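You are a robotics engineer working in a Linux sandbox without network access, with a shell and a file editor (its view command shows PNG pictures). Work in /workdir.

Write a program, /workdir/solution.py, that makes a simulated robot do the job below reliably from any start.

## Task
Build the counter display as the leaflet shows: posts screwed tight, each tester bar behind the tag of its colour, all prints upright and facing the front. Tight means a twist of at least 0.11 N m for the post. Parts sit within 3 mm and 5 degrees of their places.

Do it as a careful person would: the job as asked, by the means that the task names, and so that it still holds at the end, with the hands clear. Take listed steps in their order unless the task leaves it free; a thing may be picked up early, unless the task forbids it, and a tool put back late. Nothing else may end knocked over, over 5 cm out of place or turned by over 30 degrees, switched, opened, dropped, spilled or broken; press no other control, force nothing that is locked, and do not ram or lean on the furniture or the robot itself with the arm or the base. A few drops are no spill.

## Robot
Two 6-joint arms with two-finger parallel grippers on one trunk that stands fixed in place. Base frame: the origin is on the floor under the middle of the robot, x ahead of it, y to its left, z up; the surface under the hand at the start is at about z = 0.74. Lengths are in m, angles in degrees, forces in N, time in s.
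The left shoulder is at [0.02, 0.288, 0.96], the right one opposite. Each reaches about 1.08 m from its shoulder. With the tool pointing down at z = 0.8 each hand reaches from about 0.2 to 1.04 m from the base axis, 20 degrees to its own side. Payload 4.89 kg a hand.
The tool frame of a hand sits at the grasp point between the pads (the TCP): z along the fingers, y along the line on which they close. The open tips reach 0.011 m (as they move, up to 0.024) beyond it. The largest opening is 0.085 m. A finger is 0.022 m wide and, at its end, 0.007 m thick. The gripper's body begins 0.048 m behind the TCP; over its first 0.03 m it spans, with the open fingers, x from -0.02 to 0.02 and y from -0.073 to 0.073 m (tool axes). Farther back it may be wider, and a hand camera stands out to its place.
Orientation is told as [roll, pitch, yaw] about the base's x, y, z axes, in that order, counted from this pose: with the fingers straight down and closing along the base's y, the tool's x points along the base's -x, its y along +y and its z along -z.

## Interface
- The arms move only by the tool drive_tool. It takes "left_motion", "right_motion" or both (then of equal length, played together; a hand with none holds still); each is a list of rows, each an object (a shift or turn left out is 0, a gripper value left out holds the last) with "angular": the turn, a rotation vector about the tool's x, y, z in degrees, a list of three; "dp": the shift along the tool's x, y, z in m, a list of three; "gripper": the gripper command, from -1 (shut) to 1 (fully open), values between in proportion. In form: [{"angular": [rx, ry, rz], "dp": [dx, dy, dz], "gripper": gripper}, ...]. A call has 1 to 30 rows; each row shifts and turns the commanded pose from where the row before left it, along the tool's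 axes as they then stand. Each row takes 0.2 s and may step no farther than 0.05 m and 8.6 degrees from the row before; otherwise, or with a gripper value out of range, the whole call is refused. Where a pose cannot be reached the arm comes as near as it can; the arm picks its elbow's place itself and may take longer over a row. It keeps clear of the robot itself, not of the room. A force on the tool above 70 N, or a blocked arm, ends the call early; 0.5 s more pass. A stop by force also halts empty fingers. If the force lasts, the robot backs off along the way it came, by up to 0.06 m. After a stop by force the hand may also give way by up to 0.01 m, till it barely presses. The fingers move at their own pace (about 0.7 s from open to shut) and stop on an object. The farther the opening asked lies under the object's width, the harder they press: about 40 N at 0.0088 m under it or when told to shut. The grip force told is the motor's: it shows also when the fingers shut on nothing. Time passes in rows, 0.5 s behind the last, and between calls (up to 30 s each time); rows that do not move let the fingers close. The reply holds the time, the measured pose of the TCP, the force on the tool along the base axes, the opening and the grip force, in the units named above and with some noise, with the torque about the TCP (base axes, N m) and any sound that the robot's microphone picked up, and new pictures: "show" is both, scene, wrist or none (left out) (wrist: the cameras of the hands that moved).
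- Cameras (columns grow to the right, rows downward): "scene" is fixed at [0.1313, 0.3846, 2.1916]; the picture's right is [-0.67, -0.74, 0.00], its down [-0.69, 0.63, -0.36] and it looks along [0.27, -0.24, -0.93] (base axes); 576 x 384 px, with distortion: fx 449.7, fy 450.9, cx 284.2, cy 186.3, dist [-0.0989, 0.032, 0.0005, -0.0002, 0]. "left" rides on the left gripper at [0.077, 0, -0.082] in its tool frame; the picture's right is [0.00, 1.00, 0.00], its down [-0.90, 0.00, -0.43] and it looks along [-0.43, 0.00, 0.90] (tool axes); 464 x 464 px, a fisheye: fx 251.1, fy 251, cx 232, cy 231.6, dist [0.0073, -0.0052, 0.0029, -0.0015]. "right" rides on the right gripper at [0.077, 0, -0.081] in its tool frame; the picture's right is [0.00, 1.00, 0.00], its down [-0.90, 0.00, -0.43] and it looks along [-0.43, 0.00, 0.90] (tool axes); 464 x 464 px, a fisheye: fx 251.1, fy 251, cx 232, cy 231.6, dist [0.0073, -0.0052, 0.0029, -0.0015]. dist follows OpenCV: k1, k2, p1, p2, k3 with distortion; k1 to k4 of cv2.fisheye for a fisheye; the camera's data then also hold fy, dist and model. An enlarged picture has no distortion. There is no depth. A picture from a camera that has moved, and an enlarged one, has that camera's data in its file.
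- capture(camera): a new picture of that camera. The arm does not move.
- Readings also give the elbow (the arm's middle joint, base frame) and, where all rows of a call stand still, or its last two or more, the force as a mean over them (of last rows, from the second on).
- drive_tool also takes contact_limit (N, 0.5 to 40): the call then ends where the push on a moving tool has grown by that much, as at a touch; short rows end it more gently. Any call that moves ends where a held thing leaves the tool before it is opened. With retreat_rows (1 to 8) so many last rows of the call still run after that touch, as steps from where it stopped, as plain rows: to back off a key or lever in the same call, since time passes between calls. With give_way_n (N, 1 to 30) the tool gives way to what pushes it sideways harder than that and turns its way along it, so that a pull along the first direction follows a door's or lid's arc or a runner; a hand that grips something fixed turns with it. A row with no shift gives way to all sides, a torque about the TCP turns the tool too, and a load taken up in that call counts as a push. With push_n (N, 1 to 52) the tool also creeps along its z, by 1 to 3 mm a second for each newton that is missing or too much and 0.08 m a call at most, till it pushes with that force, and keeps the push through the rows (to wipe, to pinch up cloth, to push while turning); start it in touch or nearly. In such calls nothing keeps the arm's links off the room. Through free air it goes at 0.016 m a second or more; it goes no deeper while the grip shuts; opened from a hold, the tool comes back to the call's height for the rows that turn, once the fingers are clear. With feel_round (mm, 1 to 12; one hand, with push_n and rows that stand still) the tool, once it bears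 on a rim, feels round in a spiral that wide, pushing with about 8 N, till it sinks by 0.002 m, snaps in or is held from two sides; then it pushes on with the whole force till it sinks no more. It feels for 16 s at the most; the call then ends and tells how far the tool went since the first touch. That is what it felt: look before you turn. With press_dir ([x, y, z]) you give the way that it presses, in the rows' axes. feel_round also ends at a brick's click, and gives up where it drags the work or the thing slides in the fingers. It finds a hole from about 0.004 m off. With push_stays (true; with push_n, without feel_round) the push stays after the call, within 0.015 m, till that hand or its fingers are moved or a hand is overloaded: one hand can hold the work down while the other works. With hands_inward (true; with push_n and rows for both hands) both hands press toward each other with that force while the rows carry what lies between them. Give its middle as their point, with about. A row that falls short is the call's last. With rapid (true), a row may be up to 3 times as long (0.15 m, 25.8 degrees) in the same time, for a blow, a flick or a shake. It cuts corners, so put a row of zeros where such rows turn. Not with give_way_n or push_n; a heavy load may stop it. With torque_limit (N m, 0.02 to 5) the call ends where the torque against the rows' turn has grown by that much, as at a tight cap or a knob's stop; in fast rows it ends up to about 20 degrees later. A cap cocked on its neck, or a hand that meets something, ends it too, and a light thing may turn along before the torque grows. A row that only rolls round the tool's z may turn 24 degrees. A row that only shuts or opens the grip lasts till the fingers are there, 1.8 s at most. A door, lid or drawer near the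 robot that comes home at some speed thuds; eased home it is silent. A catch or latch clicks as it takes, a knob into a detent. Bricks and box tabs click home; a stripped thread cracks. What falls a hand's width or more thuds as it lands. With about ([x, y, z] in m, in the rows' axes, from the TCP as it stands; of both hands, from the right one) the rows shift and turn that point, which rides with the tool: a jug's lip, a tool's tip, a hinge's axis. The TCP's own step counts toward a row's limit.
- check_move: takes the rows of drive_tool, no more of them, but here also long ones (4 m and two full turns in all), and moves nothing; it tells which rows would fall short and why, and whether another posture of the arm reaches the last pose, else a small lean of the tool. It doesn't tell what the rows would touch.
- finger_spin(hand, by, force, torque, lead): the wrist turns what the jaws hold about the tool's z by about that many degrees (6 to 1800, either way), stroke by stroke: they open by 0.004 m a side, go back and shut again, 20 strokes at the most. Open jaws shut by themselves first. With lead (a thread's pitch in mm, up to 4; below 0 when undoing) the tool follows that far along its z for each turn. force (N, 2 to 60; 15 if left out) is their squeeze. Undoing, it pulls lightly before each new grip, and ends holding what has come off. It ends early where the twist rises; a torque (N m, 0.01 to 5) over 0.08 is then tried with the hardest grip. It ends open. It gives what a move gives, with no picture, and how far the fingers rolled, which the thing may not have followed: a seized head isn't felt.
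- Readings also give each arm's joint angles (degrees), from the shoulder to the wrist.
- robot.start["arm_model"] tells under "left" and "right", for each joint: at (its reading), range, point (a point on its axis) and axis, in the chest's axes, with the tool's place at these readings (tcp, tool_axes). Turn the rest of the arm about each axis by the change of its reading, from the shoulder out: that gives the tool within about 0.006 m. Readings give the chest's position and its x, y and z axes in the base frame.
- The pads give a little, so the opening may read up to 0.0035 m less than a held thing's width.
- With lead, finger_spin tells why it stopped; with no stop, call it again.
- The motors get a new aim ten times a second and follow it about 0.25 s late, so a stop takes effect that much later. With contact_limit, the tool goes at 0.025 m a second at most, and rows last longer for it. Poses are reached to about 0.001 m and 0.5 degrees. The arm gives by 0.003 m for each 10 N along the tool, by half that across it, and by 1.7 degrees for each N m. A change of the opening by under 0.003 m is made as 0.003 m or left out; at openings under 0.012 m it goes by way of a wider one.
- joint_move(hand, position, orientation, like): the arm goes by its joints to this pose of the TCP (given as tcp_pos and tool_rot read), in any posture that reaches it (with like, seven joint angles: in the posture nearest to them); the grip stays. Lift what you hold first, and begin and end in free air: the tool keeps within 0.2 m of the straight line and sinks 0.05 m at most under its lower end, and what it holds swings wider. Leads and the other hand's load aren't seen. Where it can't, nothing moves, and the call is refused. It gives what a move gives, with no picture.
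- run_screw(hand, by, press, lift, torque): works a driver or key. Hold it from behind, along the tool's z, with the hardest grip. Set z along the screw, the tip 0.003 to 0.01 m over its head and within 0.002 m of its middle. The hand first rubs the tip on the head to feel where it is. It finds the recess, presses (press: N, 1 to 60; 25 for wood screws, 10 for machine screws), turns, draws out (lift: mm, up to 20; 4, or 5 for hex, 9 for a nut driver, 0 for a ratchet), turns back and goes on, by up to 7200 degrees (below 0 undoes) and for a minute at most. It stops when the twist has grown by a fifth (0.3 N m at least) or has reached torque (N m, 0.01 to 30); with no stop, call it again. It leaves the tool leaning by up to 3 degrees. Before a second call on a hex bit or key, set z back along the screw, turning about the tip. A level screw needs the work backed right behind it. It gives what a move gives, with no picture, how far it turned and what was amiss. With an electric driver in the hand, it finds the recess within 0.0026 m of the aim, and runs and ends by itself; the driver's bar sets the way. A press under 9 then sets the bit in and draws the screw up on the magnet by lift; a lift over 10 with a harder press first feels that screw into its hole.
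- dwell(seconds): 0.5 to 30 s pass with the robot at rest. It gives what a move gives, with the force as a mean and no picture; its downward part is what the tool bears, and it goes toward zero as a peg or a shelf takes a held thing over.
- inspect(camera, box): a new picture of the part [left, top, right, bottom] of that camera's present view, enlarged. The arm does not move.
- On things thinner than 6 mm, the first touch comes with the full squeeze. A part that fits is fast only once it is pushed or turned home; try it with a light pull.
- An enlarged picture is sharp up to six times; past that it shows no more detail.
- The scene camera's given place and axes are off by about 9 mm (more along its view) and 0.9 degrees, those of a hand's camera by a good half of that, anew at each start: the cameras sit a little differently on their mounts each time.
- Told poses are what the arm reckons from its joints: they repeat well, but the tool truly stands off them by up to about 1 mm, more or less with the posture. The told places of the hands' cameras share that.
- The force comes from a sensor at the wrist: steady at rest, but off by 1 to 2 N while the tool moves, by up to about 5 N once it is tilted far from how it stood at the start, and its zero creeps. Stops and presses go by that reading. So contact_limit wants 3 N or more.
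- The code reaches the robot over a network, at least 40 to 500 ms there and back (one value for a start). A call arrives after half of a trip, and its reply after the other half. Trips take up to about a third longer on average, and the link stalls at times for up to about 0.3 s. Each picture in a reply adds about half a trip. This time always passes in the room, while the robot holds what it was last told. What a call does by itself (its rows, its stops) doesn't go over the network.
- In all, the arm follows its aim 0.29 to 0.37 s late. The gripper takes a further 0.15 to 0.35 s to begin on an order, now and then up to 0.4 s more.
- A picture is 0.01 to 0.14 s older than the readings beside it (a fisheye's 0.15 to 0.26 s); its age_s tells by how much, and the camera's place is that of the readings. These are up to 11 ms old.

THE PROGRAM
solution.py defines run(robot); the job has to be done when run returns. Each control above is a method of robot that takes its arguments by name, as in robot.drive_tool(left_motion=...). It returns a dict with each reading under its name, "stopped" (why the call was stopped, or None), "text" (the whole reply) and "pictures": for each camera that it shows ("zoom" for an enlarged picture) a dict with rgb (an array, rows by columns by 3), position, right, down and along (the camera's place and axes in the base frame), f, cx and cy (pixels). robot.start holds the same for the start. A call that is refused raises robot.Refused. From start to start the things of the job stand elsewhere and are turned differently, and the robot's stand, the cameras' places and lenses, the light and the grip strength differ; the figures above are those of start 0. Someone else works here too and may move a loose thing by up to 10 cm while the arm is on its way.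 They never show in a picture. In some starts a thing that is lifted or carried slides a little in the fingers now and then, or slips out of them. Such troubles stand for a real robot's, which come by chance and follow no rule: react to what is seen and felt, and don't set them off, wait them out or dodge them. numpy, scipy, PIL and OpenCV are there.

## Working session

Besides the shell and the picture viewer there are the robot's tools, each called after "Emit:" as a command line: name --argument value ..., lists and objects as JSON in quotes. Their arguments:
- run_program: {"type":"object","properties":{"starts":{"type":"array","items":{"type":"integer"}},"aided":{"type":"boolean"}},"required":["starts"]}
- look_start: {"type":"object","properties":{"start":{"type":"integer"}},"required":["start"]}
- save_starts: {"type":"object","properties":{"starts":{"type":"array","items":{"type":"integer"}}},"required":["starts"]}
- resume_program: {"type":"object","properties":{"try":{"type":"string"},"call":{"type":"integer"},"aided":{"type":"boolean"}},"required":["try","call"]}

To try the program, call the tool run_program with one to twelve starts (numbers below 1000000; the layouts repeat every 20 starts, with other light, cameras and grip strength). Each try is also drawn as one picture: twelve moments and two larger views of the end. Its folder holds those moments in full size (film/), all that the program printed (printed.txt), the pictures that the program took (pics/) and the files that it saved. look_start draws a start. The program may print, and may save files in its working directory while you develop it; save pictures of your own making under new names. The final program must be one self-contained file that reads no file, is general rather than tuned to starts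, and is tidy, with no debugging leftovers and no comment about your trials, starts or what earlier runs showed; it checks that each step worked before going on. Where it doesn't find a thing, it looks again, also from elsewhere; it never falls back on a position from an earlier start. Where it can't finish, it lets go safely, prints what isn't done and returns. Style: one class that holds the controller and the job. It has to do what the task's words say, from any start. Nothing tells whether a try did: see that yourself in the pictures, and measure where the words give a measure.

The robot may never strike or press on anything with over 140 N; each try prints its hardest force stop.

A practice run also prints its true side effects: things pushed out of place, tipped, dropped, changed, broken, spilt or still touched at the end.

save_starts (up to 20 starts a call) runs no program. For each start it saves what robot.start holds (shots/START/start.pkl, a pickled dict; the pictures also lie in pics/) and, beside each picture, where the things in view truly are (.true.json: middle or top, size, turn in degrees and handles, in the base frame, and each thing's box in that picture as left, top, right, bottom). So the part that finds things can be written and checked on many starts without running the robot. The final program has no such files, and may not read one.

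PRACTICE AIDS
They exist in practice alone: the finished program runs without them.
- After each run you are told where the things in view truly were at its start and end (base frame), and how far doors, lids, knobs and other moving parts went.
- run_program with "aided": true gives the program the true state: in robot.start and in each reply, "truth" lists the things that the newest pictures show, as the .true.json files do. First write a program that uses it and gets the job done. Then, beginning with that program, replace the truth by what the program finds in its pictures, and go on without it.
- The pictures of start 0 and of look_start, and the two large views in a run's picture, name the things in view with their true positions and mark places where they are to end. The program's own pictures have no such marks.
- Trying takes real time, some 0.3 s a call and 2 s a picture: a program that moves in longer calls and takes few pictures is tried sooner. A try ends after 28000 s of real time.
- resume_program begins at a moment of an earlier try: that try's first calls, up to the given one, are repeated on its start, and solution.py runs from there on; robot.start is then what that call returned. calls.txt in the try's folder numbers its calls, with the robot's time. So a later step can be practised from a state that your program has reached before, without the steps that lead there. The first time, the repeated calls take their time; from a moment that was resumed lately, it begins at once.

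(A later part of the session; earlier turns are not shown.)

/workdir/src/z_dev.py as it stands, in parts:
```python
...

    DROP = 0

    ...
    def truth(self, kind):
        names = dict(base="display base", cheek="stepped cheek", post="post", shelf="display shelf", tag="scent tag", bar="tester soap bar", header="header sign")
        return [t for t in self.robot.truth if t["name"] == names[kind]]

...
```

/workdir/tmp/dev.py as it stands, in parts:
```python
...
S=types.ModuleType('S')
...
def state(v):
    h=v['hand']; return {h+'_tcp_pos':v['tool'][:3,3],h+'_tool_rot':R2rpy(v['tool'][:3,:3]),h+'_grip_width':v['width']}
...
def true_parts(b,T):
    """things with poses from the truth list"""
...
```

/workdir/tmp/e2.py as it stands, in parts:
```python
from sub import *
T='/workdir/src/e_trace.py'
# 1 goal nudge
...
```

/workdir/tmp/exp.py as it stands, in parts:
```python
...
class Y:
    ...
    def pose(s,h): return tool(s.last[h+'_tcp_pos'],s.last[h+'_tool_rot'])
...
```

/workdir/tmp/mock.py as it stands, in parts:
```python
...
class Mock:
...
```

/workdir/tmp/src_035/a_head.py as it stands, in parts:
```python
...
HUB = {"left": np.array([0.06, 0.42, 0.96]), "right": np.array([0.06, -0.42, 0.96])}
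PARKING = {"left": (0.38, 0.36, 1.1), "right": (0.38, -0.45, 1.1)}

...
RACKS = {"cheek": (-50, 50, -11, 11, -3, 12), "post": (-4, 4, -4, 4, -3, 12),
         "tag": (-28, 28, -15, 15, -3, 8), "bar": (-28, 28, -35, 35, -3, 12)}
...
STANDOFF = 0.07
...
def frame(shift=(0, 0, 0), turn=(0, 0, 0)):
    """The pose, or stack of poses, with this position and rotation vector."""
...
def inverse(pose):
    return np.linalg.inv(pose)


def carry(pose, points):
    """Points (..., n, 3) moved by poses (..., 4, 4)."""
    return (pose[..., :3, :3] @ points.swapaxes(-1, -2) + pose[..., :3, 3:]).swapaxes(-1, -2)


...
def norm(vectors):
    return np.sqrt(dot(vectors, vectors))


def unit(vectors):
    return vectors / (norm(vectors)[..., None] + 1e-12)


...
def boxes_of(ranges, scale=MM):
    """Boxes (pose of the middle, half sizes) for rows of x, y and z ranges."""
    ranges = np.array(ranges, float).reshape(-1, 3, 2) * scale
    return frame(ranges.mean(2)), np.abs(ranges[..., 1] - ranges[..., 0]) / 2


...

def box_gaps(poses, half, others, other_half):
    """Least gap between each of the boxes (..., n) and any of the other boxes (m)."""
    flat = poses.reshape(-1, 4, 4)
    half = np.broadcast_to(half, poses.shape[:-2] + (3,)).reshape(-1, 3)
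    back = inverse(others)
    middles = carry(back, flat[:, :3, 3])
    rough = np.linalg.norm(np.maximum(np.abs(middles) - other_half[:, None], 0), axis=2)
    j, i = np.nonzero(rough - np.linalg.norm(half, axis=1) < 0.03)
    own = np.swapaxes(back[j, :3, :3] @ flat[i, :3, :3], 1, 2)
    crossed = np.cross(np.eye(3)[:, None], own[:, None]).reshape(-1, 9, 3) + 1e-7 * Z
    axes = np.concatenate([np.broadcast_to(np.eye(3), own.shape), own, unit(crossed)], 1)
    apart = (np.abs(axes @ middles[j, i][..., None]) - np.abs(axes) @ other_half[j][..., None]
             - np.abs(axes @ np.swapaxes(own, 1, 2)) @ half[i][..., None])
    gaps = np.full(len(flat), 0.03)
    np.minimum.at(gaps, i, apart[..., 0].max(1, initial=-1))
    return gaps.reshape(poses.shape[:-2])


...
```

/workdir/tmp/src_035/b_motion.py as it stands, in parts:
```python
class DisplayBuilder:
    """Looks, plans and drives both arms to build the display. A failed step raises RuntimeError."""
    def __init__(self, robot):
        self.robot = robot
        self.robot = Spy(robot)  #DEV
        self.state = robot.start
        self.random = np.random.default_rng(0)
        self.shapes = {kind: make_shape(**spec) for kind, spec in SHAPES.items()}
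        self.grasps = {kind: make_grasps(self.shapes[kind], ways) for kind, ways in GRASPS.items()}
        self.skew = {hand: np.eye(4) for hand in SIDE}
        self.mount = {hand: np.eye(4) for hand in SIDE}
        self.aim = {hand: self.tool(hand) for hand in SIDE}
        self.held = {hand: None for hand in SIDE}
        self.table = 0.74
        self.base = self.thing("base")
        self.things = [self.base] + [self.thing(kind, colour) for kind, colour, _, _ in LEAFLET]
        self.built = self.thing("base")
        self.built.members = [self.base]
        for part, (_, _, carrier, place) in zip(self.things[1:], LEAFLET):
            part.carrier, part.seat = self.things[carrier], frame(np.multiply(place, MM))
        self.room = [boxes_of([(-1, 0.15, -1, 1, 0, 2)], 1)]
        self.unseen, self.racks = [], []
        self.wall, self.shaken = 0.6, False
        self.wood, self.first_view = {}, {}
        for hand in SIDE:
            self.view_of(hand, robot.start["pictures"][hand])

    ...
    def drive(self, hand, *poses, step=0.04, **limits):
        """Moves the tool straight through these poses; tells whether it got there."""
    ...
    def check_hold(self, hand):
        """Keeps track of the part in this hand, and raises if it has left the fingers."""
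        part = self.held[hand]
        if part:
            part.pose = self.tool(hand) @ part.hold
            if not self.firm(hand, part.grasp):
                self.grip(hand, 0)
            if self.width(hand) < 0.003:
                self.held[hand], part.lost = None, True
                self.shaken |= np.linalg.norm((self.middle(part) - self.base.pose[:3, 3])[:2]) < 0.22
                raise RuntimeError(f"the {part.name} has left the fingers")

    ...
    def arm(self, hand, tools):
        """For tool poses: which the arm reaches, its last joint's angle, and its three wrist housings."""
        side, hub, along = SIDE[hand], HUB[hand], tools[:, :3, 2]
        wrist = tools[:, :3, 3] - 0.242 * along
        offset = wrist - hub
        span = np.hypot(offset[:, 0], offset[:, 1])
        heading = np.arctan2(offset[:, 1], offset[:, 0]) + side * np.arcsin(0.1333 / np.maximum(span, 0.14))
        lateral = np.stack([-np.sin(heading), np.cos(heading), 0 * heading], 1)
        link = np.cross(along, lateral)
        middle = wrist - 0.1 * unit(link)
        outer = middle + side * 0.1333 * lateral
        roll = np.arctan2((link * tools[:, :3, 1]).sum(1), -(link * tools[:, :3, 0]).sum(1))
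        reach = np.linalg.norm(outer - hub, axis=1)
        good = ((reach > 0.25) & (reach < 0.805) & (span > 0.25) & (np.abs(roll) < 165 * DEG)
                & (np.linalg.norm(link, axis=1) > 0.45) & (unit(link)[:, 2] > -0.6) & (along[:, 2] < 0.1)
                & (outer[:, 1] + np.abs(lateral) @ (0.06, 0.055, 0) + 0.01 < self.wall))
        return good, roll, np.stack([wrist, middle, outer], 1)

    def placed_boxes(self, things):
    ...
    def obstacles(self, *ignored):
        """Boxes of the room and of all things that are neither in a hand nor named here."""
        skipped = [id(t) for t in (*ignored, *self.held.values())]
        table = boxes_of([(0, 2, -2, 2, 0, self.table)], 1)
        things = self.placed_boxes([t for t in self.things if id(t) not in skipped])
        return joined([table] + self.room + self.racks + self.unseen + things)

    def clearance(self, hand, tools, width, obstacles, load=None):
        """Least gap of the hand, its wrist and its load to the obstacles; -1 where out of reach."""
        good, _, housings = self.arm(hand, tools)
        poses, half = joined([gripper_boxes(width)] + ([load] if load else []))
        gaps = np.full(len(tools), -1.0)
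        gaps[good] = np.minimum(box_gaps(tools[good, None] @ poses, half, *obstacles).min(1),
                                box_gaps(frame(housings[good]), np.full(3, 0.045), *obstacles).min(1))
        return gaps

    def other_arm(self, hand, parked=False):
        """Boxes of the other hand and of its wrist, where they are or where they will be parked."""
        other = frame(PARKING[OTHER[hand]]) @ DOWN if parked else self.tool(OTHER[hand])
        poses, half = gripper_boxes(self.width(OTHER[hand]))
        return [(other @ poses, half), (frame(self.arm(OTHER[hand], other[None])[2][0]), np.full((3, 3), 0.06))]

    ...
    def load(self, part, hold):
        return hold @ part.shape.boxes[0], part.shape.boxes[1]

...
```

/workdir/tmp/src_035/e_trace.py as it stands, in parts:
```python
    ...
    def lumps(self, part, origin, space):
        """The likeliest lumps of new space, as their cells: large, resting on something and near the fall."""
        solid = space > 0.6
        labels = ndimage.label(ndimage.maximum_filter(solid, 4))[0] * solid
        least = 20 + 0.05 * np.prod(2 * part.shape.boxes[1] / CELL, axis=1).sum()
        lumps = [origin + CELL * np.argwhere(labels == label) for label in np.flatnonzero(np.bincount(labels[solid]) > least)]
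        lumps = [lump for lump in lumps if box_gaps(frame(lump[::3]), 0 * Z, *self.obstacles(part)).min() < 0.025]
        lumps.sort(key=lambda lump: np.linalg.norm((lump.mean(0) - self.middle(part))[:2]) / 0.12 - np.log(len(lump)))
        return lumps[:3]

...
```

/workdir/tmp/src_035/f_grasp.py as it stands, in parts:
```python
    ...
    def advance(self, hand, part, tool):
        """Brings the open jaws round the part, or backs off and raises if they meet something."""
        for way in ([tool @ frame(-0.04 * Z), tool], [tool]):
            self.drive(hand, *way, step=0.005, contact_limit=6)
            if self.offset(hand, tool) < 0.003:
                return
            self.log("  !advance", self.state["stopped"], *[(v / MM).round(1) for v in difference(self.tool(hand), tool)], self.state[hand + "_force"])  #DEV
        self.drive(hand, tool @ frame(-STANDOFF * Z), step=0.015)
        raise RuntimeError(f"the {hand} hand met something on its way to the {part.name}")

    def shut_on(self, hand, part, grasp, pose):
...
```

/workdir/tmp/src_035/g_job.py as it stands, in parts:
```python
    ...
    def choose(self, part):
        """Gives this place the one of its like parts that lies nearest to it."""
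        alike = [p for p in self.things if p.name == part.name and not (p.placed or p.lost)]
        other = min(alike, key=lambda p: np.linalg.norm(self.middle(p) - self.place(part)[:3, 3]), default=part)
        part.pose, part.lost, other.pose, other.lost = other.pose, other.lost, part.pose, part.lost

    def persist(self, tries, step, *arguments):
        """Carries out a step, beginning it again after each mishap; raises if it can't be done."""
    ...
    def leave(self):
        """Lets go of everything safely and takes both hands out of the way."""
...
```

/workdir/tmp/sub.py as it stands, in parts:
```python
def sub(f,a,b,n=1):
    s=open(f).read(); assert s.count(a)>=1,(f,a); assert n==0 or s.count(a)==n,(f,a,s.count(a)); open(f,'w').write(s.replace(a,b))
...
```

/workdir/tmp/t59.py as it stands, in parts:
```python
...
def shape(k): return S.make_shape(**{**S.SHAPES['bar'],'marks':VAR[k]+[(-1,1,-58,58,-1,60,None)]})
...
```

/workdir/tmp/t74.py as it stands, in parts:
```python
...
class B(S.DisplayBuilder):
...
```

```bash
cd /workdir/tmp; cat > e3.py <<'E'
from sub import *
sub(A,'''PARKING = {''','''GIRTHS = np.array([0.052, 0.06, 0.068, 0.052, 0.066, 0.06, 0.06, 0.06])
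PARKING = {''')
sub(A,'''def box_gaps(poses''','''def point_gaps(points, boxes, half):
    """Least distance of each of the points (..., 3) from any of the boxes."""
    local = carry(inverse(boxes), points.reshape(-1, 3))
    return norm(np.maximum(np.abs(local) - half[:, None], 0)).min(0).reshape(points.shape[:-1])


def box_gaps(poses''')
sub(B,'''its last joint's angle, and its three wrist housings."""''','''its last joint's angle, and balls of GIRTHS round wrist and forearm."""''')
sub(B,'''        return good, roll, np.stack([wrist, middle, outer], 1)
''','''        line, bend = unit(outer - hub), np.arccos(np.minimum(reach / 0.817, 1))[:, None]
        forearm = np.sin(bend) * np.cross(line, lateral) - np.cos(bend) * line
        over_table = [np.maximum(outer + length * forearm, (0.25, -1, 0)) for length in (0.07, 0.14, 0.21)]
        return good, roll, np.stack([wrist, middle, outer, (wrist + middle) / 2, (middle + outer) / 2, *over_table], 1)
''')
sub(B,'''box_gaps(frame(housings[good]), np.full(3, 0.045), *obstacles).min(1))''','''(point_gaps(housings[good], *obstacles) - GIRTHS).min(1))''')
sub(B,'''np.full((3, 3), 0.06))]''','''np.outer(GIRTHS, np.ones(3)))]''')
sub(B,'''(-1, 0.15, -1, 1, 0, 2)''','''(-1, 0.135, -1, 1, 0, 2)''')
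sub('/workdir/src/e_trace.py','''box_gaps(frame(lump[::3]), 0 * Z, *self.obstacles(part)).min()''','''point_gaps(lump[::3], *self.obstacles(part)).min()''')
sub(F,'''self.state[hand + "_force"])  #DEV
        self.drive(hand, tool @ frame(-STANDOFF * Z), step=0.015)''','''self.state[hand + "_force"])  #DEV
            if not self.state["stopped"]:
                break
        self.drive(hand, tool @ frame(-STANDOFF * Z), step=0.015)''')
E
cat sub.py; cat > t82.py <<'E'
from t74 import *
import t74
for i in eval(sys.argv[1]):
    m=Mock(i); m.Refused=KeyError; b=B(m); b.verbose=0; b.out=[]; plans=[]
    log=b.log
    b.log=lambda *a,log=log:(plans.append(a) if a[0]=='  plan' else 0, log(*a))
    T=true_parts(b,truth(i)); b.base.pose=S.frame(np.array([p for p in T if p.name=='oat bar'][0].truth['centre'])*[1,1,0]+[.15,.255,.74]); b.base.lost=False
    o=b.base.pose; b.wall=o[1,3]+.62; ko=S.boxes_of(S.KEEP_OUT); b.room[1:]=[(o@ko[0],ko[1])]
    for p in b.things[1:]:
        q=[q for q in T if q.name==p.name]
        if not q: p.pose=o@S.frame([.2,-.25,0]); p.lost=False; continue
        q=q[0]; T=[x for x in T if x is not q]; p.pose,p.lost=q.pose,False
    b.racks=[(p.pose@x,h) for p in b.things if p.kind in S.RACKS for x,h in [S.boxes_of([S.RACKS[p.kind]])]]
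    t=time.time(); ok='ok'
    try:
        for p in b.things[1:]: b.choose(p); b.persist(4,b.install,p)
        b.leave()
    except RuntimeError as e: ok='FAIL %s %s'%(p.name,e)
    print(i,ok,'%.0fs'%(time.time()-t),m.rows,' '.join(a[2][0]+a[3][5:] for a in plans),*list(dict.fromkeys(b.out)),flush=True)
E
timeout 250 python -u t82.py "range(20)" > o0.txt; python e3.py; timeout 250 python -u t82.py "range(20)" > o1.txt; cat o0.txt; echo; cat o1.txt
```

```text
def sub(f,a,b,n=1):
    s=open(f).read(); assert s.count(a)>=1,(f,a); assert n==0 or s.count(a)==n,(f,a,s.count(a)); open(f,'w').write(s.replace(a,b))
A,B,C,D,E_,F,G,Z=['/workdir/src/'+x for x in ('a_head.py','b_motion.py','c_vision.py','d_fit.py','e_find.py','f_grasp.py','g_job.py','z_dev.py')]
0 ok 10s 1282 l0.0 l0.0 r0.1 r-0.0 l0.0 l0.6 r0.3 r0.3 r0.3 r0.3 l0.5 l0.5 l0.0 r0.0 r0.0
1 ok 11s 1280 l0.0 l0.0 r0.4 r-0.0 l0.0 l0.0 r0.1 r0.0 r0.0 r0.0 l0.4 l0.4 l0.0 l0.0 r0.0
2 ok 10s 1187 l0.0 l0.1 r0.3 r-0.0 l0.0 l0.0 r0.3 r0.3 r0.4 r0.3 r0.6 r0.6 r0.2 r0.2 r0.7
3 ok 11s 1184 l-0.0 l-0.0 r-0.0 r-0.0 l0.0 l0.5 r0.3 r0.4 r0.4 r0.4 r0.6 r0.6 r0.1 r0.1 r0.0
4 ok 9s 1190 l0.0 l0.0 r-0.0 r-0.0 l0.0 l0.0 r0.8 r0.4 r0.4 r0.4 r0.6 r0.6 r0.1 r0.1 r0.0
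5 ok 10s 1164 l0.0 l0.3 r0.4 r0.0 l0.0 l0.9 r0.3 r0.3 r0.3 r0.3 r0.6 r0.6 r0.3 r0.1 r1.6
6 ok 10s 1260 l0.0 l0.0 r0.3 r-0.0 l0.0 l0.0 r0.1 r0.1 r0.1 r0.1 l0.4 l0.4 l0.0 l0.0 r0.1
7 ok 13s 1177 l0.0 l0.0 r-0.0 r-0.0 l0.0 l0.0 r0.3 r0.4 r0.4 r0.4 r0.6 r0.6 r0.1 r0.1 r0.0
8 ok 14s 1393 l0.0 l0.0 r0.6 r-0.0 l0.0 l0.0 r0.2 r0.2 r0.2 r0.2 l0.4 r0.5 l0.0 l0.0 r10.6 HANDOVER
9 ok 13s 1217 l0.0 l0.0 r-0.0 r-0.0 l0.0 l0.9 r0.3 r0.4 r0.4 r0.4 r0.6 r0.6 r0.1 r0.1 r0.1
10 ok 11s 1206 l0.0 l0.0 r0.1 r-0.0 l0.0 l0.0 r0.2 r0.3 r0.3 r0.3 r0.5 r0.5 r0.0 r0.0 r0.1
11 ok 12s 1298 l0.0 l0.0 r0.3 r-0.0 l0.0 l0.0 r0.3 r0.3 r0.3 r0.3 l0.5 r0.6 l0.0 l0.1 r0.7
12 ok 10s 1196 l0.0 l0.3 r0.4 r0.0 l0.0 l0.9 r0.3 r0.3 r0.3 r0.3 r0.6 r0.6 r0.3 r0.1 r1.7
13 ok 12s 1188 l0.0 l0.1 r0.3 r-0.0 l0.0 l1.5 r0.6 r0.3 r0.4 r0.3 r0.6 r0.6 r0.2 r0.1 r1.6
14 ok 13s 1289 l0.0 l0.0 r0.7 r-0.0 l0.0 l0.0 r0.1 r0.0 l0.1 l0.1 r0.4 l0.4 l0.0 l0.0 l0.6
15 ok 9s 1218 l0.0 l0.0 r-0.0 r-0.0 l0.0 l0.9 r0.3 r0.4 r0.4 r0.4 r0.6 r0.6 r0.1 r0.1 r0.0
16 ok 10s 1278 l0.0 l0.0 r0.4 r-0.0 l0.5 l1.5 r0.2 r0.1 r0.1 r0.2 l0.4 r0.4 l0.0 l0.0 r0.5
17 ok 12s 1343 l-0.0 l-0.0 l1.1 r0.1 l0.0 l0.0 r0.1 l0.1 l0.1 r0.1 l0.5 r0.4 l0.0 l0.0 r1.2
18 ok 9s 1204 l0.0 l0.0 r0.4 r-0.0 l0.0 l0.0 r0.1 r0.1 r0.1 r0.1 l0.4 l0.4 l0.0 l0.0 l1.4
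19 ok 13s 1257 l0.0 l0.0 r0.3 r-0.0 l0.0 l0.0 r0.2 r0.3 r0.3 r0.2 r0.5 r0.5 l0.1 r0.0 r0.1

0 ok 14s 1282 l0.0 l0.0 r0.1 r-0.0 l0.0 l0.6 r0.3 r0.3 r0.3 r0.3 l0.5 l0.5 l0.0 r0.0 r0.0
1 ok 12s 1278 l0.0 l0.0 r0.4 r-0.0 l0.0 l0.0 r0.1 r0.0 r0.0 r0.0 l0.4 l0.4 l0.0 l0.0 r0.0
2 ok 9s 1187 l0.0 l0.1 r0.3 r-0.0 l0.0 l0.0 r0.3 r0.3 r0.4 r0.3 r0.6 r0.6 r0.2 r0.2 r0.7
3 ok 14s 1185 l-0.0 l-0.0 r-0.0 r-0.0 l0.0 l0.5 r0.3 r0.4 r0.4 r0.4 r0.6 r0.6 r0.1 r0.1 r0.0
4 ok 13s 1191 l0.0 l0.0 r-0.0 r-0.0 l0.0 l0.0 r0.8 r0.4 r0.4 r0.4 r0.6 r0.6 r0.1 r0.1 r0.0
5 ok 13s 1169 l0.0 l0.3 r0.4 r0.0 l0.0 l0.9 r0.3 r0.3 r0.3 r0.3 r0.6 r0.6 r0.3 r0.1 r1.6
6 ok 16s 1258 l0.0 l0.0 r0.3 r-0.0 l0.0 l0.0 r0.1 r0.1 r0.1 r0.1 l0.4 l0.4 l0.0 l0.0 r0.1
7 ok 13s 1177 l0.0 l0.0 r-0.0 r-0.0 l0.0 l0.0 r0.3 r0.4 r0.4 r0.4 r0.6 r0.6 r0.1 r0.1 r0.0
8 ok 13s 1394 l0.0 l0.0 r0.6 r-0.0 l0.0 l0.0 r0.2 r0.2 r0.2 r0.2 l0.4 r0.5 l0.0 l0.0 r10.6 HANDOVER
9 ok 8s 1218 l0.0 l0.0 r-0.0 r-0.0 l0.0 l0.9 r0.3 r0.4 r0.4 r0.4 r0.6 r0.6 r0.1 r0.1 r0.1
10 ok 12s 1205 l0.0 l0.0 r0.1 r-0.0 l0.0 l0.0 r0.2 r0.3 r0.3 r0.3 r0.5 r0.5 r0.0 r0.0 r0.1
11 ok 11s 1298 l0.0 l0.0 r0.3 r-0.0 l0.0 l0.0 r0.3 r0.3 r0.3 r0.3 l0.5 r0.6 l0.0 l0.1 r0.7
12 ok 12s 1199 l0.0 l0.3 r0.4 r0.0 l0.0 l0.9 r0.3 r0.3 r0.3 r0.3 r0.6 r0.6 r0.3 r0.1 r1.7
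13 ok 12s 1189 l0.0 l0.1 r0.3 r-0.0 l0.0 l1.5 r0.6 r0.3 r0.4 r0.3 r0.6 r0.6 r0.2 r0.1 r1.6
14 ok 11s 1288 l0.0 l0.0 r0.7 r-0.0 l0.0 l0.0 r0.1 r0.0 l0.1 l0.1 r0.4 l0.4 l0.0 l0.0 l0.6
15 ok 12s 1219 l0.0 l0.0 r-0.0 r-0.0 l0.0 l0.9 r0.3 r0.4 r0.4 r0.4 r0.6 r0.6 r0.1 r0.1 r0.0
16 ok 10s 1277 l0.0 l0.0 r0.4 r-0.0 l0.5 l1.5 r0.2 r0.1 r0.1 r0.2 l0.4 r0.4 l0.0 l0.0 r0.5
17 ok 10s 1348 l-0.0 l-0.0 l1.1 r0.1 l0.0 l0.0 r0.1 l0.1 l0.1 r0.1 l0.5 r0.4 l0.0 l0.0 r1.2
18 ok 11s 1204 l0.0 l0.0 r0.4 r-0.0 l0.0 l0.0 r0.1 r0.1 r0.1 r0.1 l0.4 l0.4 l0.0 l0.0 l1.4
19 ok 12s 1255 l0.0 l0.0 r0.3 r-0.0 l0.0 l0.0 r0.2 r0.3 r0.3 r0.2 r0.5 r0.5 l0.1 r0.0 r0.1
```

```bash
cd /workdir; for d in runs/02[5-9]* runs/03[0-5]*; do [ -f $d/log.txt ] && grep -B3 "has left the fingers" $d/log.txt | grep -v "^--" | awk -v d=$(basename $d) '{a[NR]=$0} /has left the fingers/{print d, "|", substr(a[NR-2],1,40), "|", a[NR-1], "|", $0}' | sed 's/stopped in row//; s/(.* hand): the held thing left the tool;//; s/TROUBLE the//; s/has left the fingers//' | cut -c1-220; done; ls -d runs/02[5-9]* runs/03[0-5]* | wc -l
```

```text
026_start74 |  920  shut left 0.006 18.9 [0.7, 0.3, 1. |  922  !stop left  7  [0.001 0.001 -0.001] [-0. -0.001 -0.] [0.5487, -0.2275, 0.8227] [0.0, 0.0, -89.6] |  922   rose tag 
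026_start75 |  353  shut right 0.0216 42.3 [0.4, -0.4, |  361  !stop right  22 (right hand): the held thing left the tool [0.025 0.099 -0.089] [0.007 -0.001 -0.095] [0.6515, -0.0076, 1.0573] [-0.7, 0.3, 5.8] |  361   pos
027_start80 |  891  shut right 0.006 34.1 [-0.5, 0.2,  |  898  !stop right  17 (right hand): the held thing left the tool [-0.017 0.074 -0.062] [0.006 -0. -0.001] [0.5306, 0.0193, 0.9098] [-0.3, 0.7, 90.4] |  898   mint 
027_start85 | 1120  shut right 0.0208 37.0 [0.5, -0.2, | 1122  !stop right  5  [0. -0.001 0.01] [-0.002 0.005 0.001] [0.7604, -0.2734, 0.8441] [-0.6, 0.3, 90.2] | 1122   rose bar 
027_start85 | 1308  shut right 0.006 35.6 [1.5, -0.4,  | 1314  !stop right  10 (right hand): the held thing left the tool [-0.083 0.145 -0.011] [0. 0.002 0.023] [0.861, -0.173, 1.0759] [-0.2, -30.2, 88.5] | 1314   header
027_start86 |  810  shut left 0.0561 24.9 [-1.2, -0.1, |  812  !stop left  7  [-0. -0. 0.003] [-0.006 0.002 -0.] [0.5599, 0.4189, 0.7996] [0.8, -0.2, 6.3] |  812   shelf 
027_start86 | 1298  shut left 0.0212 24.7 [-0.3, -0.4, | 1302  !stop left  3  [0.058 0.309 -0.018] [0.007 -0.006 0.028] [0.5589, -0.1685, 0.9585] [-0.2, 0.1, -91.3] | 1302   charcoal bar 
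027_start89 |  277  follow base 0.67 [-2.2 0.1 0.4] [- |  282  !stop left  7  [-0. -0. -0.001] [-0.003 0. -0.003] [0.5937, -0.1549, 0.8664] [0.2, 0.2, 0.6] |  282   cheek 
027_start91 |  266  shut left 0.01 25.6 [0.8, 0.2, 0.2 |  270  !stop left  4  [-0.046 -0.405 -0.049] [0.003 0.007 0.026] [0.6352, 0.2977, 0.9594] [-0.1, 0.1, -1.5] |  270   cheek 
027_start91 | 1233  follow base 0.54 [0.2 0.1 0.] [-0. | 1239  !stop right  11 (right hand): the held thing left the tool [0. 0. 0.001] [0.007 0.001 -0.004] [0.7228, 0.0263, 1.0754] [0.8, -1.1, -90.0] | 1239   header 
027_start96 | 1149  shut right 0.0212 38.1 [-1.0, 1.1, | 1151  !stop right  7  [0.001 -0. 0.001] [-0.002 -0.002 -0.001] [0.6588, -0.1743, 0.8539] [-0.1, 0.0, 89.6] | 1151   rose bar 
027_start99 | 1204  shut right 0.006 27.6 [-0.8, -0.6, | 1208  !stop right  6  [-0.142 0.257 0.018] [0.039 -0.035 1.625] [0.8193, -0.2284, 1.0493] [0.0, 2.5, -3.1] | 1208   header 
028_start101 |  424  shut left 0.0099 42.5 [-0.3, -0.5, |  432  !stop left  22  [0.001 -0.045 -0.014] [-0.001 -0.003 -0.013] [0.537, 0.152, 0.9622] [0.2, 0.2, 2.4] |  432   cheek 
028_start101 | 2862  shut right 0.0207 43.1 [-1.0, 1.8, | 2863  !stop right  6  [0. -0. 0.007] [0.001 0. -0.] [0.4817, 0.1118, 0.8833] [-0.3, 0.7, 87.6] | 2863   mint bar 
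028_start106 | 1604  shut left 0.0562 41.4 [0.4, -1.8,  | 1608  !stop left  8  [0.001 0.001 -0.001] [-0.001 0. 0.001] [0.522, 0.4589, 0.8605] [0.1, 0.2, -3.5] | 1608   shelf 
029_start113 |  840  shut right 0.0218 19.9 [-0.6, 0.3, |  844  !stop right  8  [0.134 0.516 -0.028] [0.001 0.005 0.498] [0.6376, -0.4288, 1.0464] [-0.1, -15.0, 32.0] |  844   post 
029_start113 | 1644  shut right 0.0562 19.4 [0.0, -0.2, | 1648  !stop right  5  [0.009 -0.241 0.052] [0.004 -0.008 0.771] [0.6447, 0.2219, 0.8828] [0.5, 0.0, 46.2] | 1648   shelf 
029_start113 | 3951  shut right 0.0605 20.0 [-4.7, -1.4 | 3953  !stop right  6  [-0.001 0.008 0.] [0.004 0.004 -0.004] [0.657, -0.2038, 0.8035] [-11.1, 27.2, -79.1] | 3953   rose bar 
029_start113 | 4036  shut right 0.062 20.1 [-3.9, 1.1,  | 4038  !stop right  6  [0.001 0.001 -0.] [0.003 0.002 -0.001] [0.6202, -0.1733, 0.8517] [-6.8, 41.8, -89.0] | 4038   rose bar 
030_start121 | 2427  follow base 0.03 [-0.3 0.4 0.] [0. | 2438  !stop left  20  [-0.001 0. -0.001] [0.007 -0.001 0.002] [0.3809, 0.3604, 1.1004] [-0.4, 0.0, 0.0] | 2438   post 
030_start127 |  331  shut left 0.01 29.9 [0.2, -0.4, 0. |  335  !stop left  5  [-0.021 -0.032 0.005] [-0.006 0.002 -0.019] [0.5593, 0.1499, 0.9068] [0.4, -0.2, 1.1] |  335   cheek 
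030_start127 |  959  shut right 0.022 30.0 [-0.7, -0.7, |  964  !stop right  8  [0.166 0.24 -0.082] [0.008 -0.003 -0.44] [0.5083, -0.3714, 1.0497] [-0.5, 0.3, 25.3] |  964   post 
030_start127 | 3233  hold mint tag 0.43 [2.3 -1. 0.4] [ | 3245  !stop right  11 (right hand): the held thing left the tool [-0.037 0.084 0.051] [-0.188 -0.31 0.648] [0.4913, -0.1323, 1.0908] [-25.3, -14.3, 100.6] | 3245 
030_start130 |  921  shut right 0.0059 31.6 [0.3, -0.4, |  923  !stop right  5  [0.001 0. 0.01] [-0.002 -0.003 -0.] [0.6096, -0.325, 0.8107] [0.2, -0.1, 90.0] |  923   mint tag 
030_start130 | 1267  shut right 0.0209 32.4 [0.4, 0.5,  | 1268  !stop right  5  [-0. 0. 0.009] [0.002 0.002 0.001] [0.6106, -0.2223, 0.8445] [-0.2, 0.4, 89.8] | 1268   rose bar 
030_start133 | 1788  shut right 0.0208 39.6 [1.5, -0.6, | 1792  !stop right  6  [-0.05 0.149 -0.09] [0.006 -0.005 0.002] [0.6963, -0.233, 0.9736] [0.3, 0.2, 90.3] | 1792   rose bar 
030_start133 | 1868  shut right 0.0208 40.1 [1.8, -0.6, | 1869  !stop right  6  [0.001 -0. -0.] [0.002 -0. 0.003] [0.7276, -0.2728, 0.8541] [13.8, 1.5, 90.4] | 1869   rose bar 
031_start141 | 1332  shut left 0.0212 39.7 [0.5, -0.9,  | 1334  !stop left  5  [0. -0. 0.012] [-0.001 -0.003 -0.002] [0.56, -0.124, 0.8402] [-0.3, 0.0, -90.1] | 1334   rose bar 
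031_start141 | 1444  shut left 0.0208 39.8 [0.7, -0.7,  | 1448  !stop left  7  [0.056 0.275 -0.028] [0.013 -0.008 0.005] [0.5151, -0.0825, 0.9694] [-0.5, -0.6, -90.2] | 1448   charcoal bar 
031_start141 | 1644  shut left 0.0212 39.8 [1.0, -1.1,  | 1646  !stop left  6  [-0. -0. 0.008] [0.004 0.001 -0.] [0.3933, -0.1243, 0.8412] [0.0, 0.1, -90.2] | 1646   oat bar 
031_start147 | 1326  shut right 0.0212 43.9 [-0.4, 0.7, | 1328  !stop right  6  [-0. -0. 0.007] [0. -0.001 -0.003] [0.6113, -0.2734, 0.8459] [-0.2, 0.2, 90.4] | 1328   rose bar 
031_start147 | 1541  follow header 0.64 [0. -0.8 -1.7]  | 1548  shut right 0.0061 43.3 [-0.7, 0.5, -0.1] | 1550   header 
031_start150 |  434  shut right 0.0217 43.1 [-0.5, 0.0, |  438  !stop right  4  [0.137 0.531 -0.08] [0.001 -0. -0.995] [0.5387, -0.3923, 1.0479] [-0.5, 0.1, 27.2] |  438   post 
031_start150 | 1092  shut right 0.0061 41.5 [0.0, -0.5, | 1094  !stop right  6  [0. 0. 0.006] [-0.002 0.001 0.001] [0.4986, -0.326, 0.8169] [-0.1, 0.2, 90.0] | 1094   rose tag 
032_start168 |  402  shut right 0.0218 19.6 [0.3, -0.1, |  411  !stop right  27 (right hand): the held thing left the tool [-0.001 -0. -0.005] [0.002 0.011 -0.] [0.772, 0.1908, 0.9741] [-0.5, -15.3, 30.5] |  411   post 
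033_start177 | 1484  shut left 0.0212 25.2 [-0.1, 0.0,  | 1487  !stop left  7  [-0. -0. 0.001] [0.001 -0.003 -0.001] [0.544, -0.1247, 0.8476] [-0.4, 0.1, -89.8] | 1487   oat bar 
033_start178 | 1259  shut left 0.0207 38.2 [-0.4, 0.0,  | 1263  !stop left  4  [-0.066 0.184 -0.076] [0.003 0.005 0.] [0.6597, -0.1685, 0.96] [0.1, -0.1, -89.5] | 1263   rose bar 
034_start198 | 3113  shut left 0.0208 24.6 [-0.3, 0.1,  | 3115  !stop left  7  [-0.001 -0. -0.001] [0.001 0.002 -0.002] [0.5488, -0.1717, 0.8551] [0.2, -0.1, -89.6] | 3115   mint bar 
034_start198 | 3401  hold rose bar 0.38 [0.6 -0. 0.] [0 | 3414  !stop left  23  [-0. 0.096 -0.088] [-0.043 0.08 0.852] [0.6063, 0.335, 0.9079] [-4.3, 2.5, 131.2] | 3414   rose bar 
034_start206 | 2010  shut right 0.0059 34.7 [0.5, 0.0,  | 2014  !stop right  5  [0.003 0.088 -0.] [0. -0.001 0.001] [0.5021, -0.2642, 0.8819] [0.1, 0.2, 90.2] | 2014   rose tag 
034_start206 | 2861  shut right 0.0208 35.2 [-0.9, -0.1 | 2863  !stop right  5  [-0. 0.001 0.012] [0. 0.001 -0.003] [0.6137, -0.1697, 0.8407] [-0.2, 0.6, 90.9] | 2863   rose bar 
034_start206 | 3349  shut right 0.022 35.8 [-1.6, -1.8, | 3350  !stop right  4  [-0. 0. 0.014] [0.003 0.004 0.005] [0.5301, -0.1017, 0.8297] [-19.7, 0.4, 68.8] | 3350   charcoal bar 
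034_start209 |  582  follow cheek 0.57 [-0.5 0.6 1.7] [ |  588  shut right 0.0101 28.8 [1.0, -0.7, -0.4] |  590   cheek 
034_start211 | 2420  shut left 0.0213 40.2 [-0.7, 0.3,  | 2426  !stop left  16  [0.01 0.062 0.01] [0.003 0.004 -0.011] [0.5776, -0.0213, 0.9537] [0.0, -0.2, -88.8] | 2426   mint bar 
035_start212 |  646  shut right 0.0216 22.0 [0.4, -0.1, |  650  !stop right  4  [0.212 0.303 -0.051] [0.003 -0.003 0.049] [0.6129, -0.434, 1.021] [-0.3, 0.2, 27.2] |  651   post 
67
```

```bash
cd /workdir/tmp; cat > t83.py <<'E'
from dev import *
from mock import Mock
from scipy.spatial.transform import Rotation as R
b=S.DisplayBuilder(Mock(0))
post=b.things[3]; post.pose=S.frame([.725,-.031,.758])
for p,r in (([0.8145,-0.1541,0.8537],[-0.5,-27.5,-8.5]),([0.8225,-0.1552,0.8376],[-0.5,-27.5,-8.5]),([0.8274,-0.1568,0.8386],[-0.7,-28.1,-8.3])):
    t=(S.frame(p,R.from_euler('xyz',r,degrees=True).as_rotvec())@S.DOWN)[None]
    print(b.clearance('left',t,.026,b.load(post,post.pose))*1e3); 
print(b.arm('left',t)[2].round(3)*1e3)
E
python t83.py; cd ..; sed -i 's/^    DROP = 0/    DROP = 1/' src/z_dev.py; python tmp/make.py
```

```text
[16.71]
[2.59]
[-0.45]
[[[ 715. -137. 1052.]
  [ 639.  -91. 1008.]
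  [ 708.   23. 1008.]
  [ 677. -114. 1030.]
  [ 673.  -34. 1008.]
  [ 651.   58. 1029.]
  [ 594.   93. 1050.]
  [ 538.  128. 1071.]]]
1924 lines
```

Emit:
run_program --starts '[220,225,228,231,236,238]' --aided true

```text
start 220: the program ran to its end; ended at 692 s after 236 calls; force stops 0; side effects: none; picture: runs/037_start220/film.png
truly, at the start (base frame, m): stepped cheek middle [0.558, 0.281, 0.801], turned -91.0 degrees; stepped cheek middle [0.557, 0.234, 0.801], turned -91.0 degrees; display shelf middle [0.512, 0.472, 0.757], turned -176.0 degrees; tester soap bar middle [0.501, -0.224, 0.78], turned -89.0 degrees; scent tag middle [0.615, -0.324, 0.763], turned -89.0 degrees; tester soap bar middle [0.613, -0.223, 0.78], turned -89.0 degrees; scent tag middle [0.503, -0.325, 0.763], turned -89.0 degrees; display shelf middle [0.56, 0.355, 0.757], turned -1.0 degrees; tester soap bar middle [0.557, -0.223, 0.78], turned -89.0 degrees; scent tag middle [0.447, -0.326, 0.763], turned -89.0 degrees; tester soap bar middle [0.445, -0.225, 0.78], turned -89.0 degrees; scent tag middle [0.559, -0.324, 0.763], turned -89.0 degrees; header sign middle [0.787, -0.341, 0.785], turned -102.0 degrees; post middle [0.463, -0.393, 0.851], turned 91.0 degrees; post middle [0.543, -0.392, 0.851], turned 91.0 degrees; teal t-shirt middle [0.722, -0.598, 0.775], its own corners (two of the hem, then the upper outer ends) [[0.747, -0.658, 0.741], [0.7, -0.608, 0.741], [0.733, -0.493, 0.741], [0.761, -0.574, 0.741]], the middle of its top edge [0.743, -0.583, 0.817], 17% lying open
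truly, at the end (base frame, m): stepped cheek middle [0.57, 0.166, 0.797], turned -90.0 degrees; stepped cheek middle [0.555, 0.227, 0.765], turned -92.0 degrees; display shelf middle [0.513, 0.478, 0.757], turned -177.0 degrees; tester soap bar middle [0.501, -0.224, 0.78], turned -89.0 degrees; scent tag middle [0.615, -0.324, 0.763], turned -89.0 degrees; tester soap bar middle [0.613, -0.223, 0.78], turned -89.0 degrees; scent tag middle [0.503, -0.325, 0.763], turned -89.0 degrees; display shelf middle [0.56, 0.36, 0.757], turned -2.0 degrees; tester soap bar middle [0.557, -0.223, 0.78], turned -89.0 degrees; scent tag middle [0.447, -0.326, 0.763], turned -89.0 degrees; tester soap bar middle [0.445, -0.225, 0.78], turned -89.0 degrees; scent tag middle [0.559, -0.324, 0.763], turned -89.0 degrees; header sign middle [0.787, -0.341, 0.785], turned -102.0 degrees; post middle [0.463, -0.393, 0.851], turned 91.0 degrees; post middle [0.543, -0.392, 0.851], turned 91.0 degrees; shelf board middle [0.56, 0.355, 0.75], turned -92.0 degrees
Stopped: nowhere. Not done: cheek, post, post, shelf, shelf, mint tag, rose tag, charcoal tag, oat tag, mint bar, rose bar, charcoal bar, oat bar, header
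cpu 207 mem 352 pecks 11  TROUBLE dropped on purpose  !stop right stopped in row 4 (right hand): the held thing left the tool; [-0.005 -0. 0.002] [-0.003 0.004 0.006] [0.5451, 0.1659, 0.9095] [0.4, 0.0, -0.6]  TROUBLE the cheek has left the fingers  TROUBLE nowhere  TROUBLE nowhere

start 225: the program ran to its end; ended at 3346 s after 1013 calls; force stops 0; side effects: show post was dropped, not set down; show shelf was dropped, not set down; show post was dropped, not set down; show bar rose was dropped, not set down; picture: runs/037_start225/film.png
truly, at the start (base frame, m): stepped cheek middle [0.694, 0.261, 0.801], turned -87.0 degrees; stepped cheek middle [0.696, 0.214, 0.801], turned -87.0 degrees; display shelf middle [0.685, 0.423, 0.757], turned 3.0 degrees; tester soap bar middle [0.649, -0.275, 0.78], turned -90.0 degrees; scent tag middle [0.761, -0.376, 0.763], turned -90.0 degrees; tester soap bar middle [0.761, -0.275, 0.78], turned -90.0 degrees; scent tag middle [0.649, -0.376, 0.763], turned -90.0 degrees; display shelf middle [0.69, 0.335, 0.757], turned 3.0 degrees; tester soap bar middle [0.705, -0.275, 0.78], turned -90.0 degrees; scent tag middle [0.593, -0.376, 0.763], turned -90.0 degrees; tester soap bar middle [0.593, -0.275, 0.78], turned -90.0 degrees; scent tag middle [0.705, -0.376, 0.763], turned -90.0 degrees; header sign middle [0.941, -0.301, 0.785], turned -93.0 degrees; post middle [0.608, -0.443, 0.851], turned 90.0 degrees; post middle [0.688, -0.443, 0.851], turned 90.0 degrees; goods board middle [0.708, -0.335, 0.751], turned -90.0 degrees
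truly, at the end (base frame, m): stepped cheek middle [0.721, -0.155, 0.797], turned -90.0 degrees; stepped cheek middle [0.72, 0.116, 0.797], turned -90.0 degrees; display shelf middle [0.756, -0.019, 0.843], turned -90.0 degrees; tester soap bar middle [0.694, 0.044, 0.81], turned -90.0 degrees; scent tag middle [0.663, 0.045, 0.794], turned -90.0 degrees; tester soap bar middle [0.695, -0.083, 0.81], turned -90.0 degrees; scent tag middle [0.664, -0.083, 0.794], turned -90.0 degrees; display shelf middle [0.683, -0.019, 0.783], turned -90.0 degrees; tester soap bar middle [0.768, 0.046, 0.87], turned -90.0 degrees; scent tag middle [0.736, 0.045, 0.854], turned -90.0 degrees; tester soap bar middle [0.767, -0.082, 0.87], turned -91.0 degrees; scent tag middle [0.736, -0.083, 0.854], turned -90.0 degrees; header sign middle [0.824, -0.02, 0.994], turned -90.0 degrees; post middle [0.825, -0.129, 0.861], turned -48.0 degrees; post middle [0.825, 0.091, 0.861], turned 92.0 degrees
truly, parts that move: room door lever turns from 0 (shut) to 40 (open) degrees: -0 at the start, -0 to -0 on the way, -0 at the end
cpu 379 mem 495 pecks 22  TROUBLE dropped on purpose  TROUBLE dropped on purpose  TROUBLE dropped on purpose  TROUBLE dropped on purpose  TROUBLE dropped on purpose  TROUBLE dropped on purpose

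start 228: the program ran to its end; ended at 3745 s after 1401 calls; force stops 0; side effects: show header was dropped, not set down; show shelf was dropped, not set down; show bar charcoal was dropped, not set down; picture: runs/037_start228/film.png
truly, at the start (base frame, m): stepped cheek middle [0.653, 0.318, 0.801], turned -92.0 degrees; stepped cheek middle [0.652, 0.271, 0.801], turned -92.0 degrees; display shelf middle [0.658, 0.48, 0.757], turned -2.0 degrees; tester soap bar middle [0.599, -0.175, 0.78], turned -90.0 degrees; scent tag middle [0.711, -0.276, 0.763], turned -90.0 degrees; tester soap bar middle [0.711, -0.175, 0.78], turned -90.0 degrees; scent tag middle [0.599, -0.276, 0.763], turned -90.0 degrees; display shelf middle [0.655, 0.392, 0.757], turned -2.0 degrees; tester soap bar middle [0.655, -0.175, 0.78], turned -90.0 degrees; scent tag middle [0.543, -0.276, 0.763], turned -90.0 degrees; tester soap bar middle [0.543, -0.175, 0.78], turned -90.0 degrees; scent tag middle [0.655, -0.276, 0.763], turned -90.0 degrees; header sign middle [0.896, -0.258, 0.749], turned 95.0 degrees; post middle [0.558, -0.343, 0.851], turned 90.0 degrees; post middle [0.638, -0.343, 0.851], turned 90.0 degrees; goods board middle [0.658, -0.235, 0.751], turned -90.0 degrees
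truly, at the end (base frame, m): stepped cheek middle [0.671, -0.055, 0.797], turned -90.0 degrees; stepped cheek middle [0.669, 0.217, 0.797], turned -90.0 degrees; display shelf middle [0.707, 0.082, 0.843], turned -90.0 degrees; tester soap bar middle [0.643, 0.146, 0.81], turned -90.0 degrees; scent tag middle [0.612, 0.146, 0.794], turned -89.0 degrees; tester soap bar middle [0.643, 0.018, 0.81], turned -89.0 degrees; scent tag middle [0.613, 0.018, 0.794], turned -90.0 degrees; display shelf middle [0.632, 0.082, 0.783], turned -90.0 degrees; tester soap bar middle [0.718, 0.146, 0.87], turned -90.0 degrees; scent tag middle [0.686, 0.145, 0.854], turned -90.0 degrees; tester soap bar middle [0.718, 0.018, 0.87], turned -90.0 degrees; scent tag middle [0.687, 0.018, 0.854], turned -90.0 degrees; header sign middle [0.774, 0.081, 0.994], turned -90.0 degrees; post middle [0.775, -0.028, 0.861], turned 16.0 degrees; post middle [0.774, 0.192, 0.861], turned 162.0 degrees; shelf board middle [0.655, 0.386, 0.75], turned -92.0 degrees
cpu 512 mem 509 pecks 51  TROUBLE dropped on purpose  TROUBLE dropped on purpose  TROUBLE dropped on purpose  TROUBLE dropped on purpose  TROUBLE dropped on purpose  TROUBLE dropped on purpose

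start 231: the program ran to its end; ended at 3551 s after 1195 calls; force stops 0; side effects: show bar rose was dropped, not set down; show post was dropped, not set down; show cheek was dropped, not set down; show shelf was dropped, not set down; picture: runs/037_start231/film.png
truly, at the start (base frame, m): stepped cheek middle [0.613, 0.299, 0.801], turned -91.0 degrees; stepped cheek middle [0.612, 0.252, 0.801], turned -91.0 degrees; display shelf middle [0.615, 0.461, 0.757], turned -1.0 degrees; tester soap bar middle [0.548, -0.223, 0.78], turned -87.0 degrees; scent tag middle [0.665, -0.318, 0.763], turned -87.0 degrees; tester soap bar middle [0.659, -0.217, 0.78], turned -87.0 degrees; scent tag middle [0.553, -0.324, 0.763], turned -87.0 degrees; display shelf middle [0.614, 0.373, 0.757], turned -1.0 degrees; tester soap bar middle [0.603, -0.22, 0.78], turned -87.0 degrees; scent tag middle [0.497, -0.327, 0.763], turned -87.0 degrees; tester soap bar middle [0.492, -0.226, 0.78], turned -87.0 degrees; scent tag middle [0.609, -0.321, 0.763], turned -87.0 degrees; header sign middle [0.767, -0.324, 0.793], turned 59.0 degrees; post middle [0.515, -0.393, 0.851], turned 93.0 degrees; post middle [0.595, -0.389, 0.851], turned 93.0 degrees; goods board middle [0.61, -0.28, 0.751], turned -87.0 degrees
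truly, at the end (base frame, m): stepped cheek middle [0.621, -0.107, 0.797], turned -90.0 degrees; stepped cheek middle [0.62, 0.165, 0.797], turned -90.0 degrees; display shelf middle [0.656, 0.029, 0.843], turned -90.0 degrees; tester soap bar middle [0.595, 0.094, 0.81], turned -90.0 degrees; scent tag middle [0.564, 0.093, 0.794], turned -90.0 degrees; tester soap bar middle [0.595, -0.034, 0.81], turned -90.0 degrees; scent tag middle [0.564, -0.036, 0.794], turned -90.0 degrees; display shelf middle [0.584, 0.029, 0.783], turned -90.0 degrees; tester soap bar middle [0.668, 0.094, 0.87], turned -90.0 degrees; scent tag middle [0.636, 0.093, 0.854], turned -90.0 degrees; tester soap bar middle [0.667, -0.034, 0.87], turned -90.0 degrees; scent tag middle [0.618, -0.221, 0.775], turned -87.0 degrees; header sign middle [0.725, 0.03, 0.994], turned -90.0 degrees; post middle [0.725, -0.08, 0.861], turned -156.0 degrees; post middle [0.725, 0.139, 0.861], turned -168.0 degrees; shelf board middle [0.614, 0.367, 0.75], turned -91.0 degrees
cpu 595 mem 507 pecks 20  TROUBLE dropped on purpose  TROUBLE dropped on purpose  TROUBLE dropped on purpose  TROUBLE dropped on purpose  TROUBLE dropped on purpose  TROUBLE dropped on purpose

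start 236: the program ran to its end; ended at 2178 s after 672 calls; force stops 0; side effects: show shelf was dropped, not set down; show cheek was dropped, not set down; show post was dropped, not set down; picture: runs/037_start236/film.png
truly, at the start (base frame, m): stepped cheek middle [0.608, 0.327, 0.801], turned -90.0 degrees; stepped cheek middle [0.608, 0.28, 0.801], turned -90.0 degrees; display shelf middle [0.591, 0.56, 0.754], turned 8.0 degrees; tester soap bar middle [0.549, -0.175, 0.78], turned -90.0 degrees; scent tag middle [0.661, -0.276, 0.763], turned -90.0 degrees; tester soap bar middle [0.661, -0.175, 0.78], turned -90.0 degrees; scent tag middle [0.549, -0.276, 0.763], turned -90.0 degrees; display shelf middle [0.6, 0.408, 0.757], turned 179.0 degrees; tester soap bar middle [0.605, -0.175, 0.78], turned -90.0 degrees; scent tag middle [0.493, -0.276, 0.763], turned -90.0 degrees; tester soap bar middle [0.493, -0.175, 0.78], turned -90.0 degrees; scent tag middle [0.605, -0.276, 0.763], turned -90.0 degrees; header sign middle [0.738, -0.235, 0.793], turned -90.0 degrees; post middle [0.508, -0.343, 0.851], turned 90.0 degrees; post middle [0.588, -0.343, 0.851], turned 90.0 degrees; goods board middle [0.608, -0.235, 0.751], turned -90.0 degrees
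truly, at the end (base frame, m): stepped cheek middle [0.619, -0.057, 0.797], turned -90.0 degrees; stepped cheek middle [0.62, 0.215, 0.797], turned -90.0 degrees; display shelf middle [0.656, 0.079, 0.843], turned 90.0 degrees; tester soap bar middle [0.549, -0.175, 0.78], turned -90.0 degrees; scent tag middle [0.661, -0.276, 0.763], turned -90.0 degrees; tester soap bar middle [0.661, -0.175, 0.78], turned -90.0 degrees; scent tag middle [0.55, -0.276, 0.763], turned -90.0 degrees; display shelf middle [0.573, 0.428, 0.757], turned -180.0 degrees; tester soap bar middle [0.605, -0.175, 0.78], turned -90.0 degrees; scent tag middle [0.493, -0.276, 0.763], turned -90.0 degrees; tester soap bar middle [0.493, -0.175, 0.78], turned -90.0 degrees; scent tag middle [0.605, -0.274, 0.763], turned -90.0 degrees; header sign middle [0.798, -0.235, 0.753], turned -90.0 degrees; post middle [0.723, -0.031, 0.861], turned 94.0 degrees; post middle [0.723, 0.189, 0.861], turned -148.0 degrees; shelf board middle [0.608, 0.395, 0.75], turned -90.0 degrees
Stopped: nowhere. Not done: shelf, mint tag, rose tag, charcoal tag, oat tag, mint bar, rose bar, charcoal bar, oat bar, header
cpu 397 mem 413 pecks 32  TROUBLE dropped on purpose  TROUBLE dropped on purpose  TROUBLE dropped on purpose  TROUBLE dropped on purpose  TROUBLE dropped on purpose  TROUBLE dropped on purpose

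start 238: the program ran to its end; ended at 3715 s after 1262 calls; force stops 0; side effects: none; picture: runs/037_start238/film.png
truly, at the start (base frame, m): stepped cheek middle [0.598, 0.359, 0.801], turned -88.0 degrees; stepped cheek middle [0.6, 0.313, 0.801], turned -88.0 degrees; display shelf middle [0.592, 0.521, 0.757], turned 2.0 degrees; tester soap bar middle [0.548, -0.171, 0.78], turned -90.0 degrees; scent tag middle [0.661, -0.272, 0.763], turned -90.0 degrees; tester soap bar middle [0.66, -0.171, 0.78], turned -90.0 degrees; scent tag middle [0.549, -0.272, 0.763], turned -90.0 degrees; display shelf middle [0.595, 0.433, 0.757], turned 2.0 degrees; tester soap bar middle [0.604, -0.171, 0.78], turned -90.0 degrees; scent tag middle [0.493, -0.273, 0.763], turned -90.0 degrees; tester soap bar middle [0.492, -0.172, 0.78], turned -90.0 degrees; scent tag middle [0.605, -0.272, 0.763], turned -90.0 degrees; header sign middle [0.83, -0.158, 0.791], turned -9.0 degrees; post middle [0.508, -0.34, 0.851], turned 90.0 degrees; post middle [0.588, -0.339, 0.851], turned 90.0 degrees; teal t-shirt middle [0.772, -0.549, 0.775], its own corners (two of the hem, then the upper outer ends) [[0.797, -0.609, 0.741], [0.749, -0.558, 0.741], [0.783, -0.443, 0.741], [0.811, -0.525, 0.741]], the middle of its top edge [0.793, -0.533, 0.817], 17% lying open
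truly, at the end (base frame, m): stepped cheek middle [0.618, -0.056, 0.797], turned -91.0 degrees; stepped cheek middle [0.622, 0.216, 0.797], turned -91.0 degrees; display shelf middle [0.656, 0.08, 0.843], turned -90.0 degrees; tester soap bar middle [0.594, 0.143, 0.81], turned -90.0 degrees; scent tag middle [0.564, 0.144, 0.794], turned -90.0 degrees; tester soap bar middle [0.594, 0.016, 0.81], turned -91.0 degrees; scent tag middle [0.563, 0.016, 0.794], turned -90.0 degrees; display shelf middle [0.583, 0.08, 0.783], turned -90.0 degrees; tester soap bar middle [0.668, 0.143, 0.87], turned -91.0 degrees; scent tag middle [0.637, 0.144, 0.854], turned -91.0 degrees; tester soap bar middle [0.667, 0.015, 0.87], turned -90.0 degrees; scent tag middle [0.635, 0.016, 0.854], turned -90.0 degrees; header sign middle [0.722, 0.077, 0.766], turned -88.0 degrees; post middle [0.723, -0.031, 0.861], turned 132.0 degrees; post middle [0.725, 0.189, 0.861], turned -30.0 degrees; shelf board middle [0.595, 0.427, 0.75], turned -88.0 degrees
Stopped: nowhere. Not done: header
cpu 721 mem 576 pecks 31  TROUBLE dropped on purpose  TROUBLE dropped on purpose  TROUBLE dropped on purpose  TROUBLE dropped on purpose  TROUBLE dropped on purpose  TROUBLE dropped on purpose
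```

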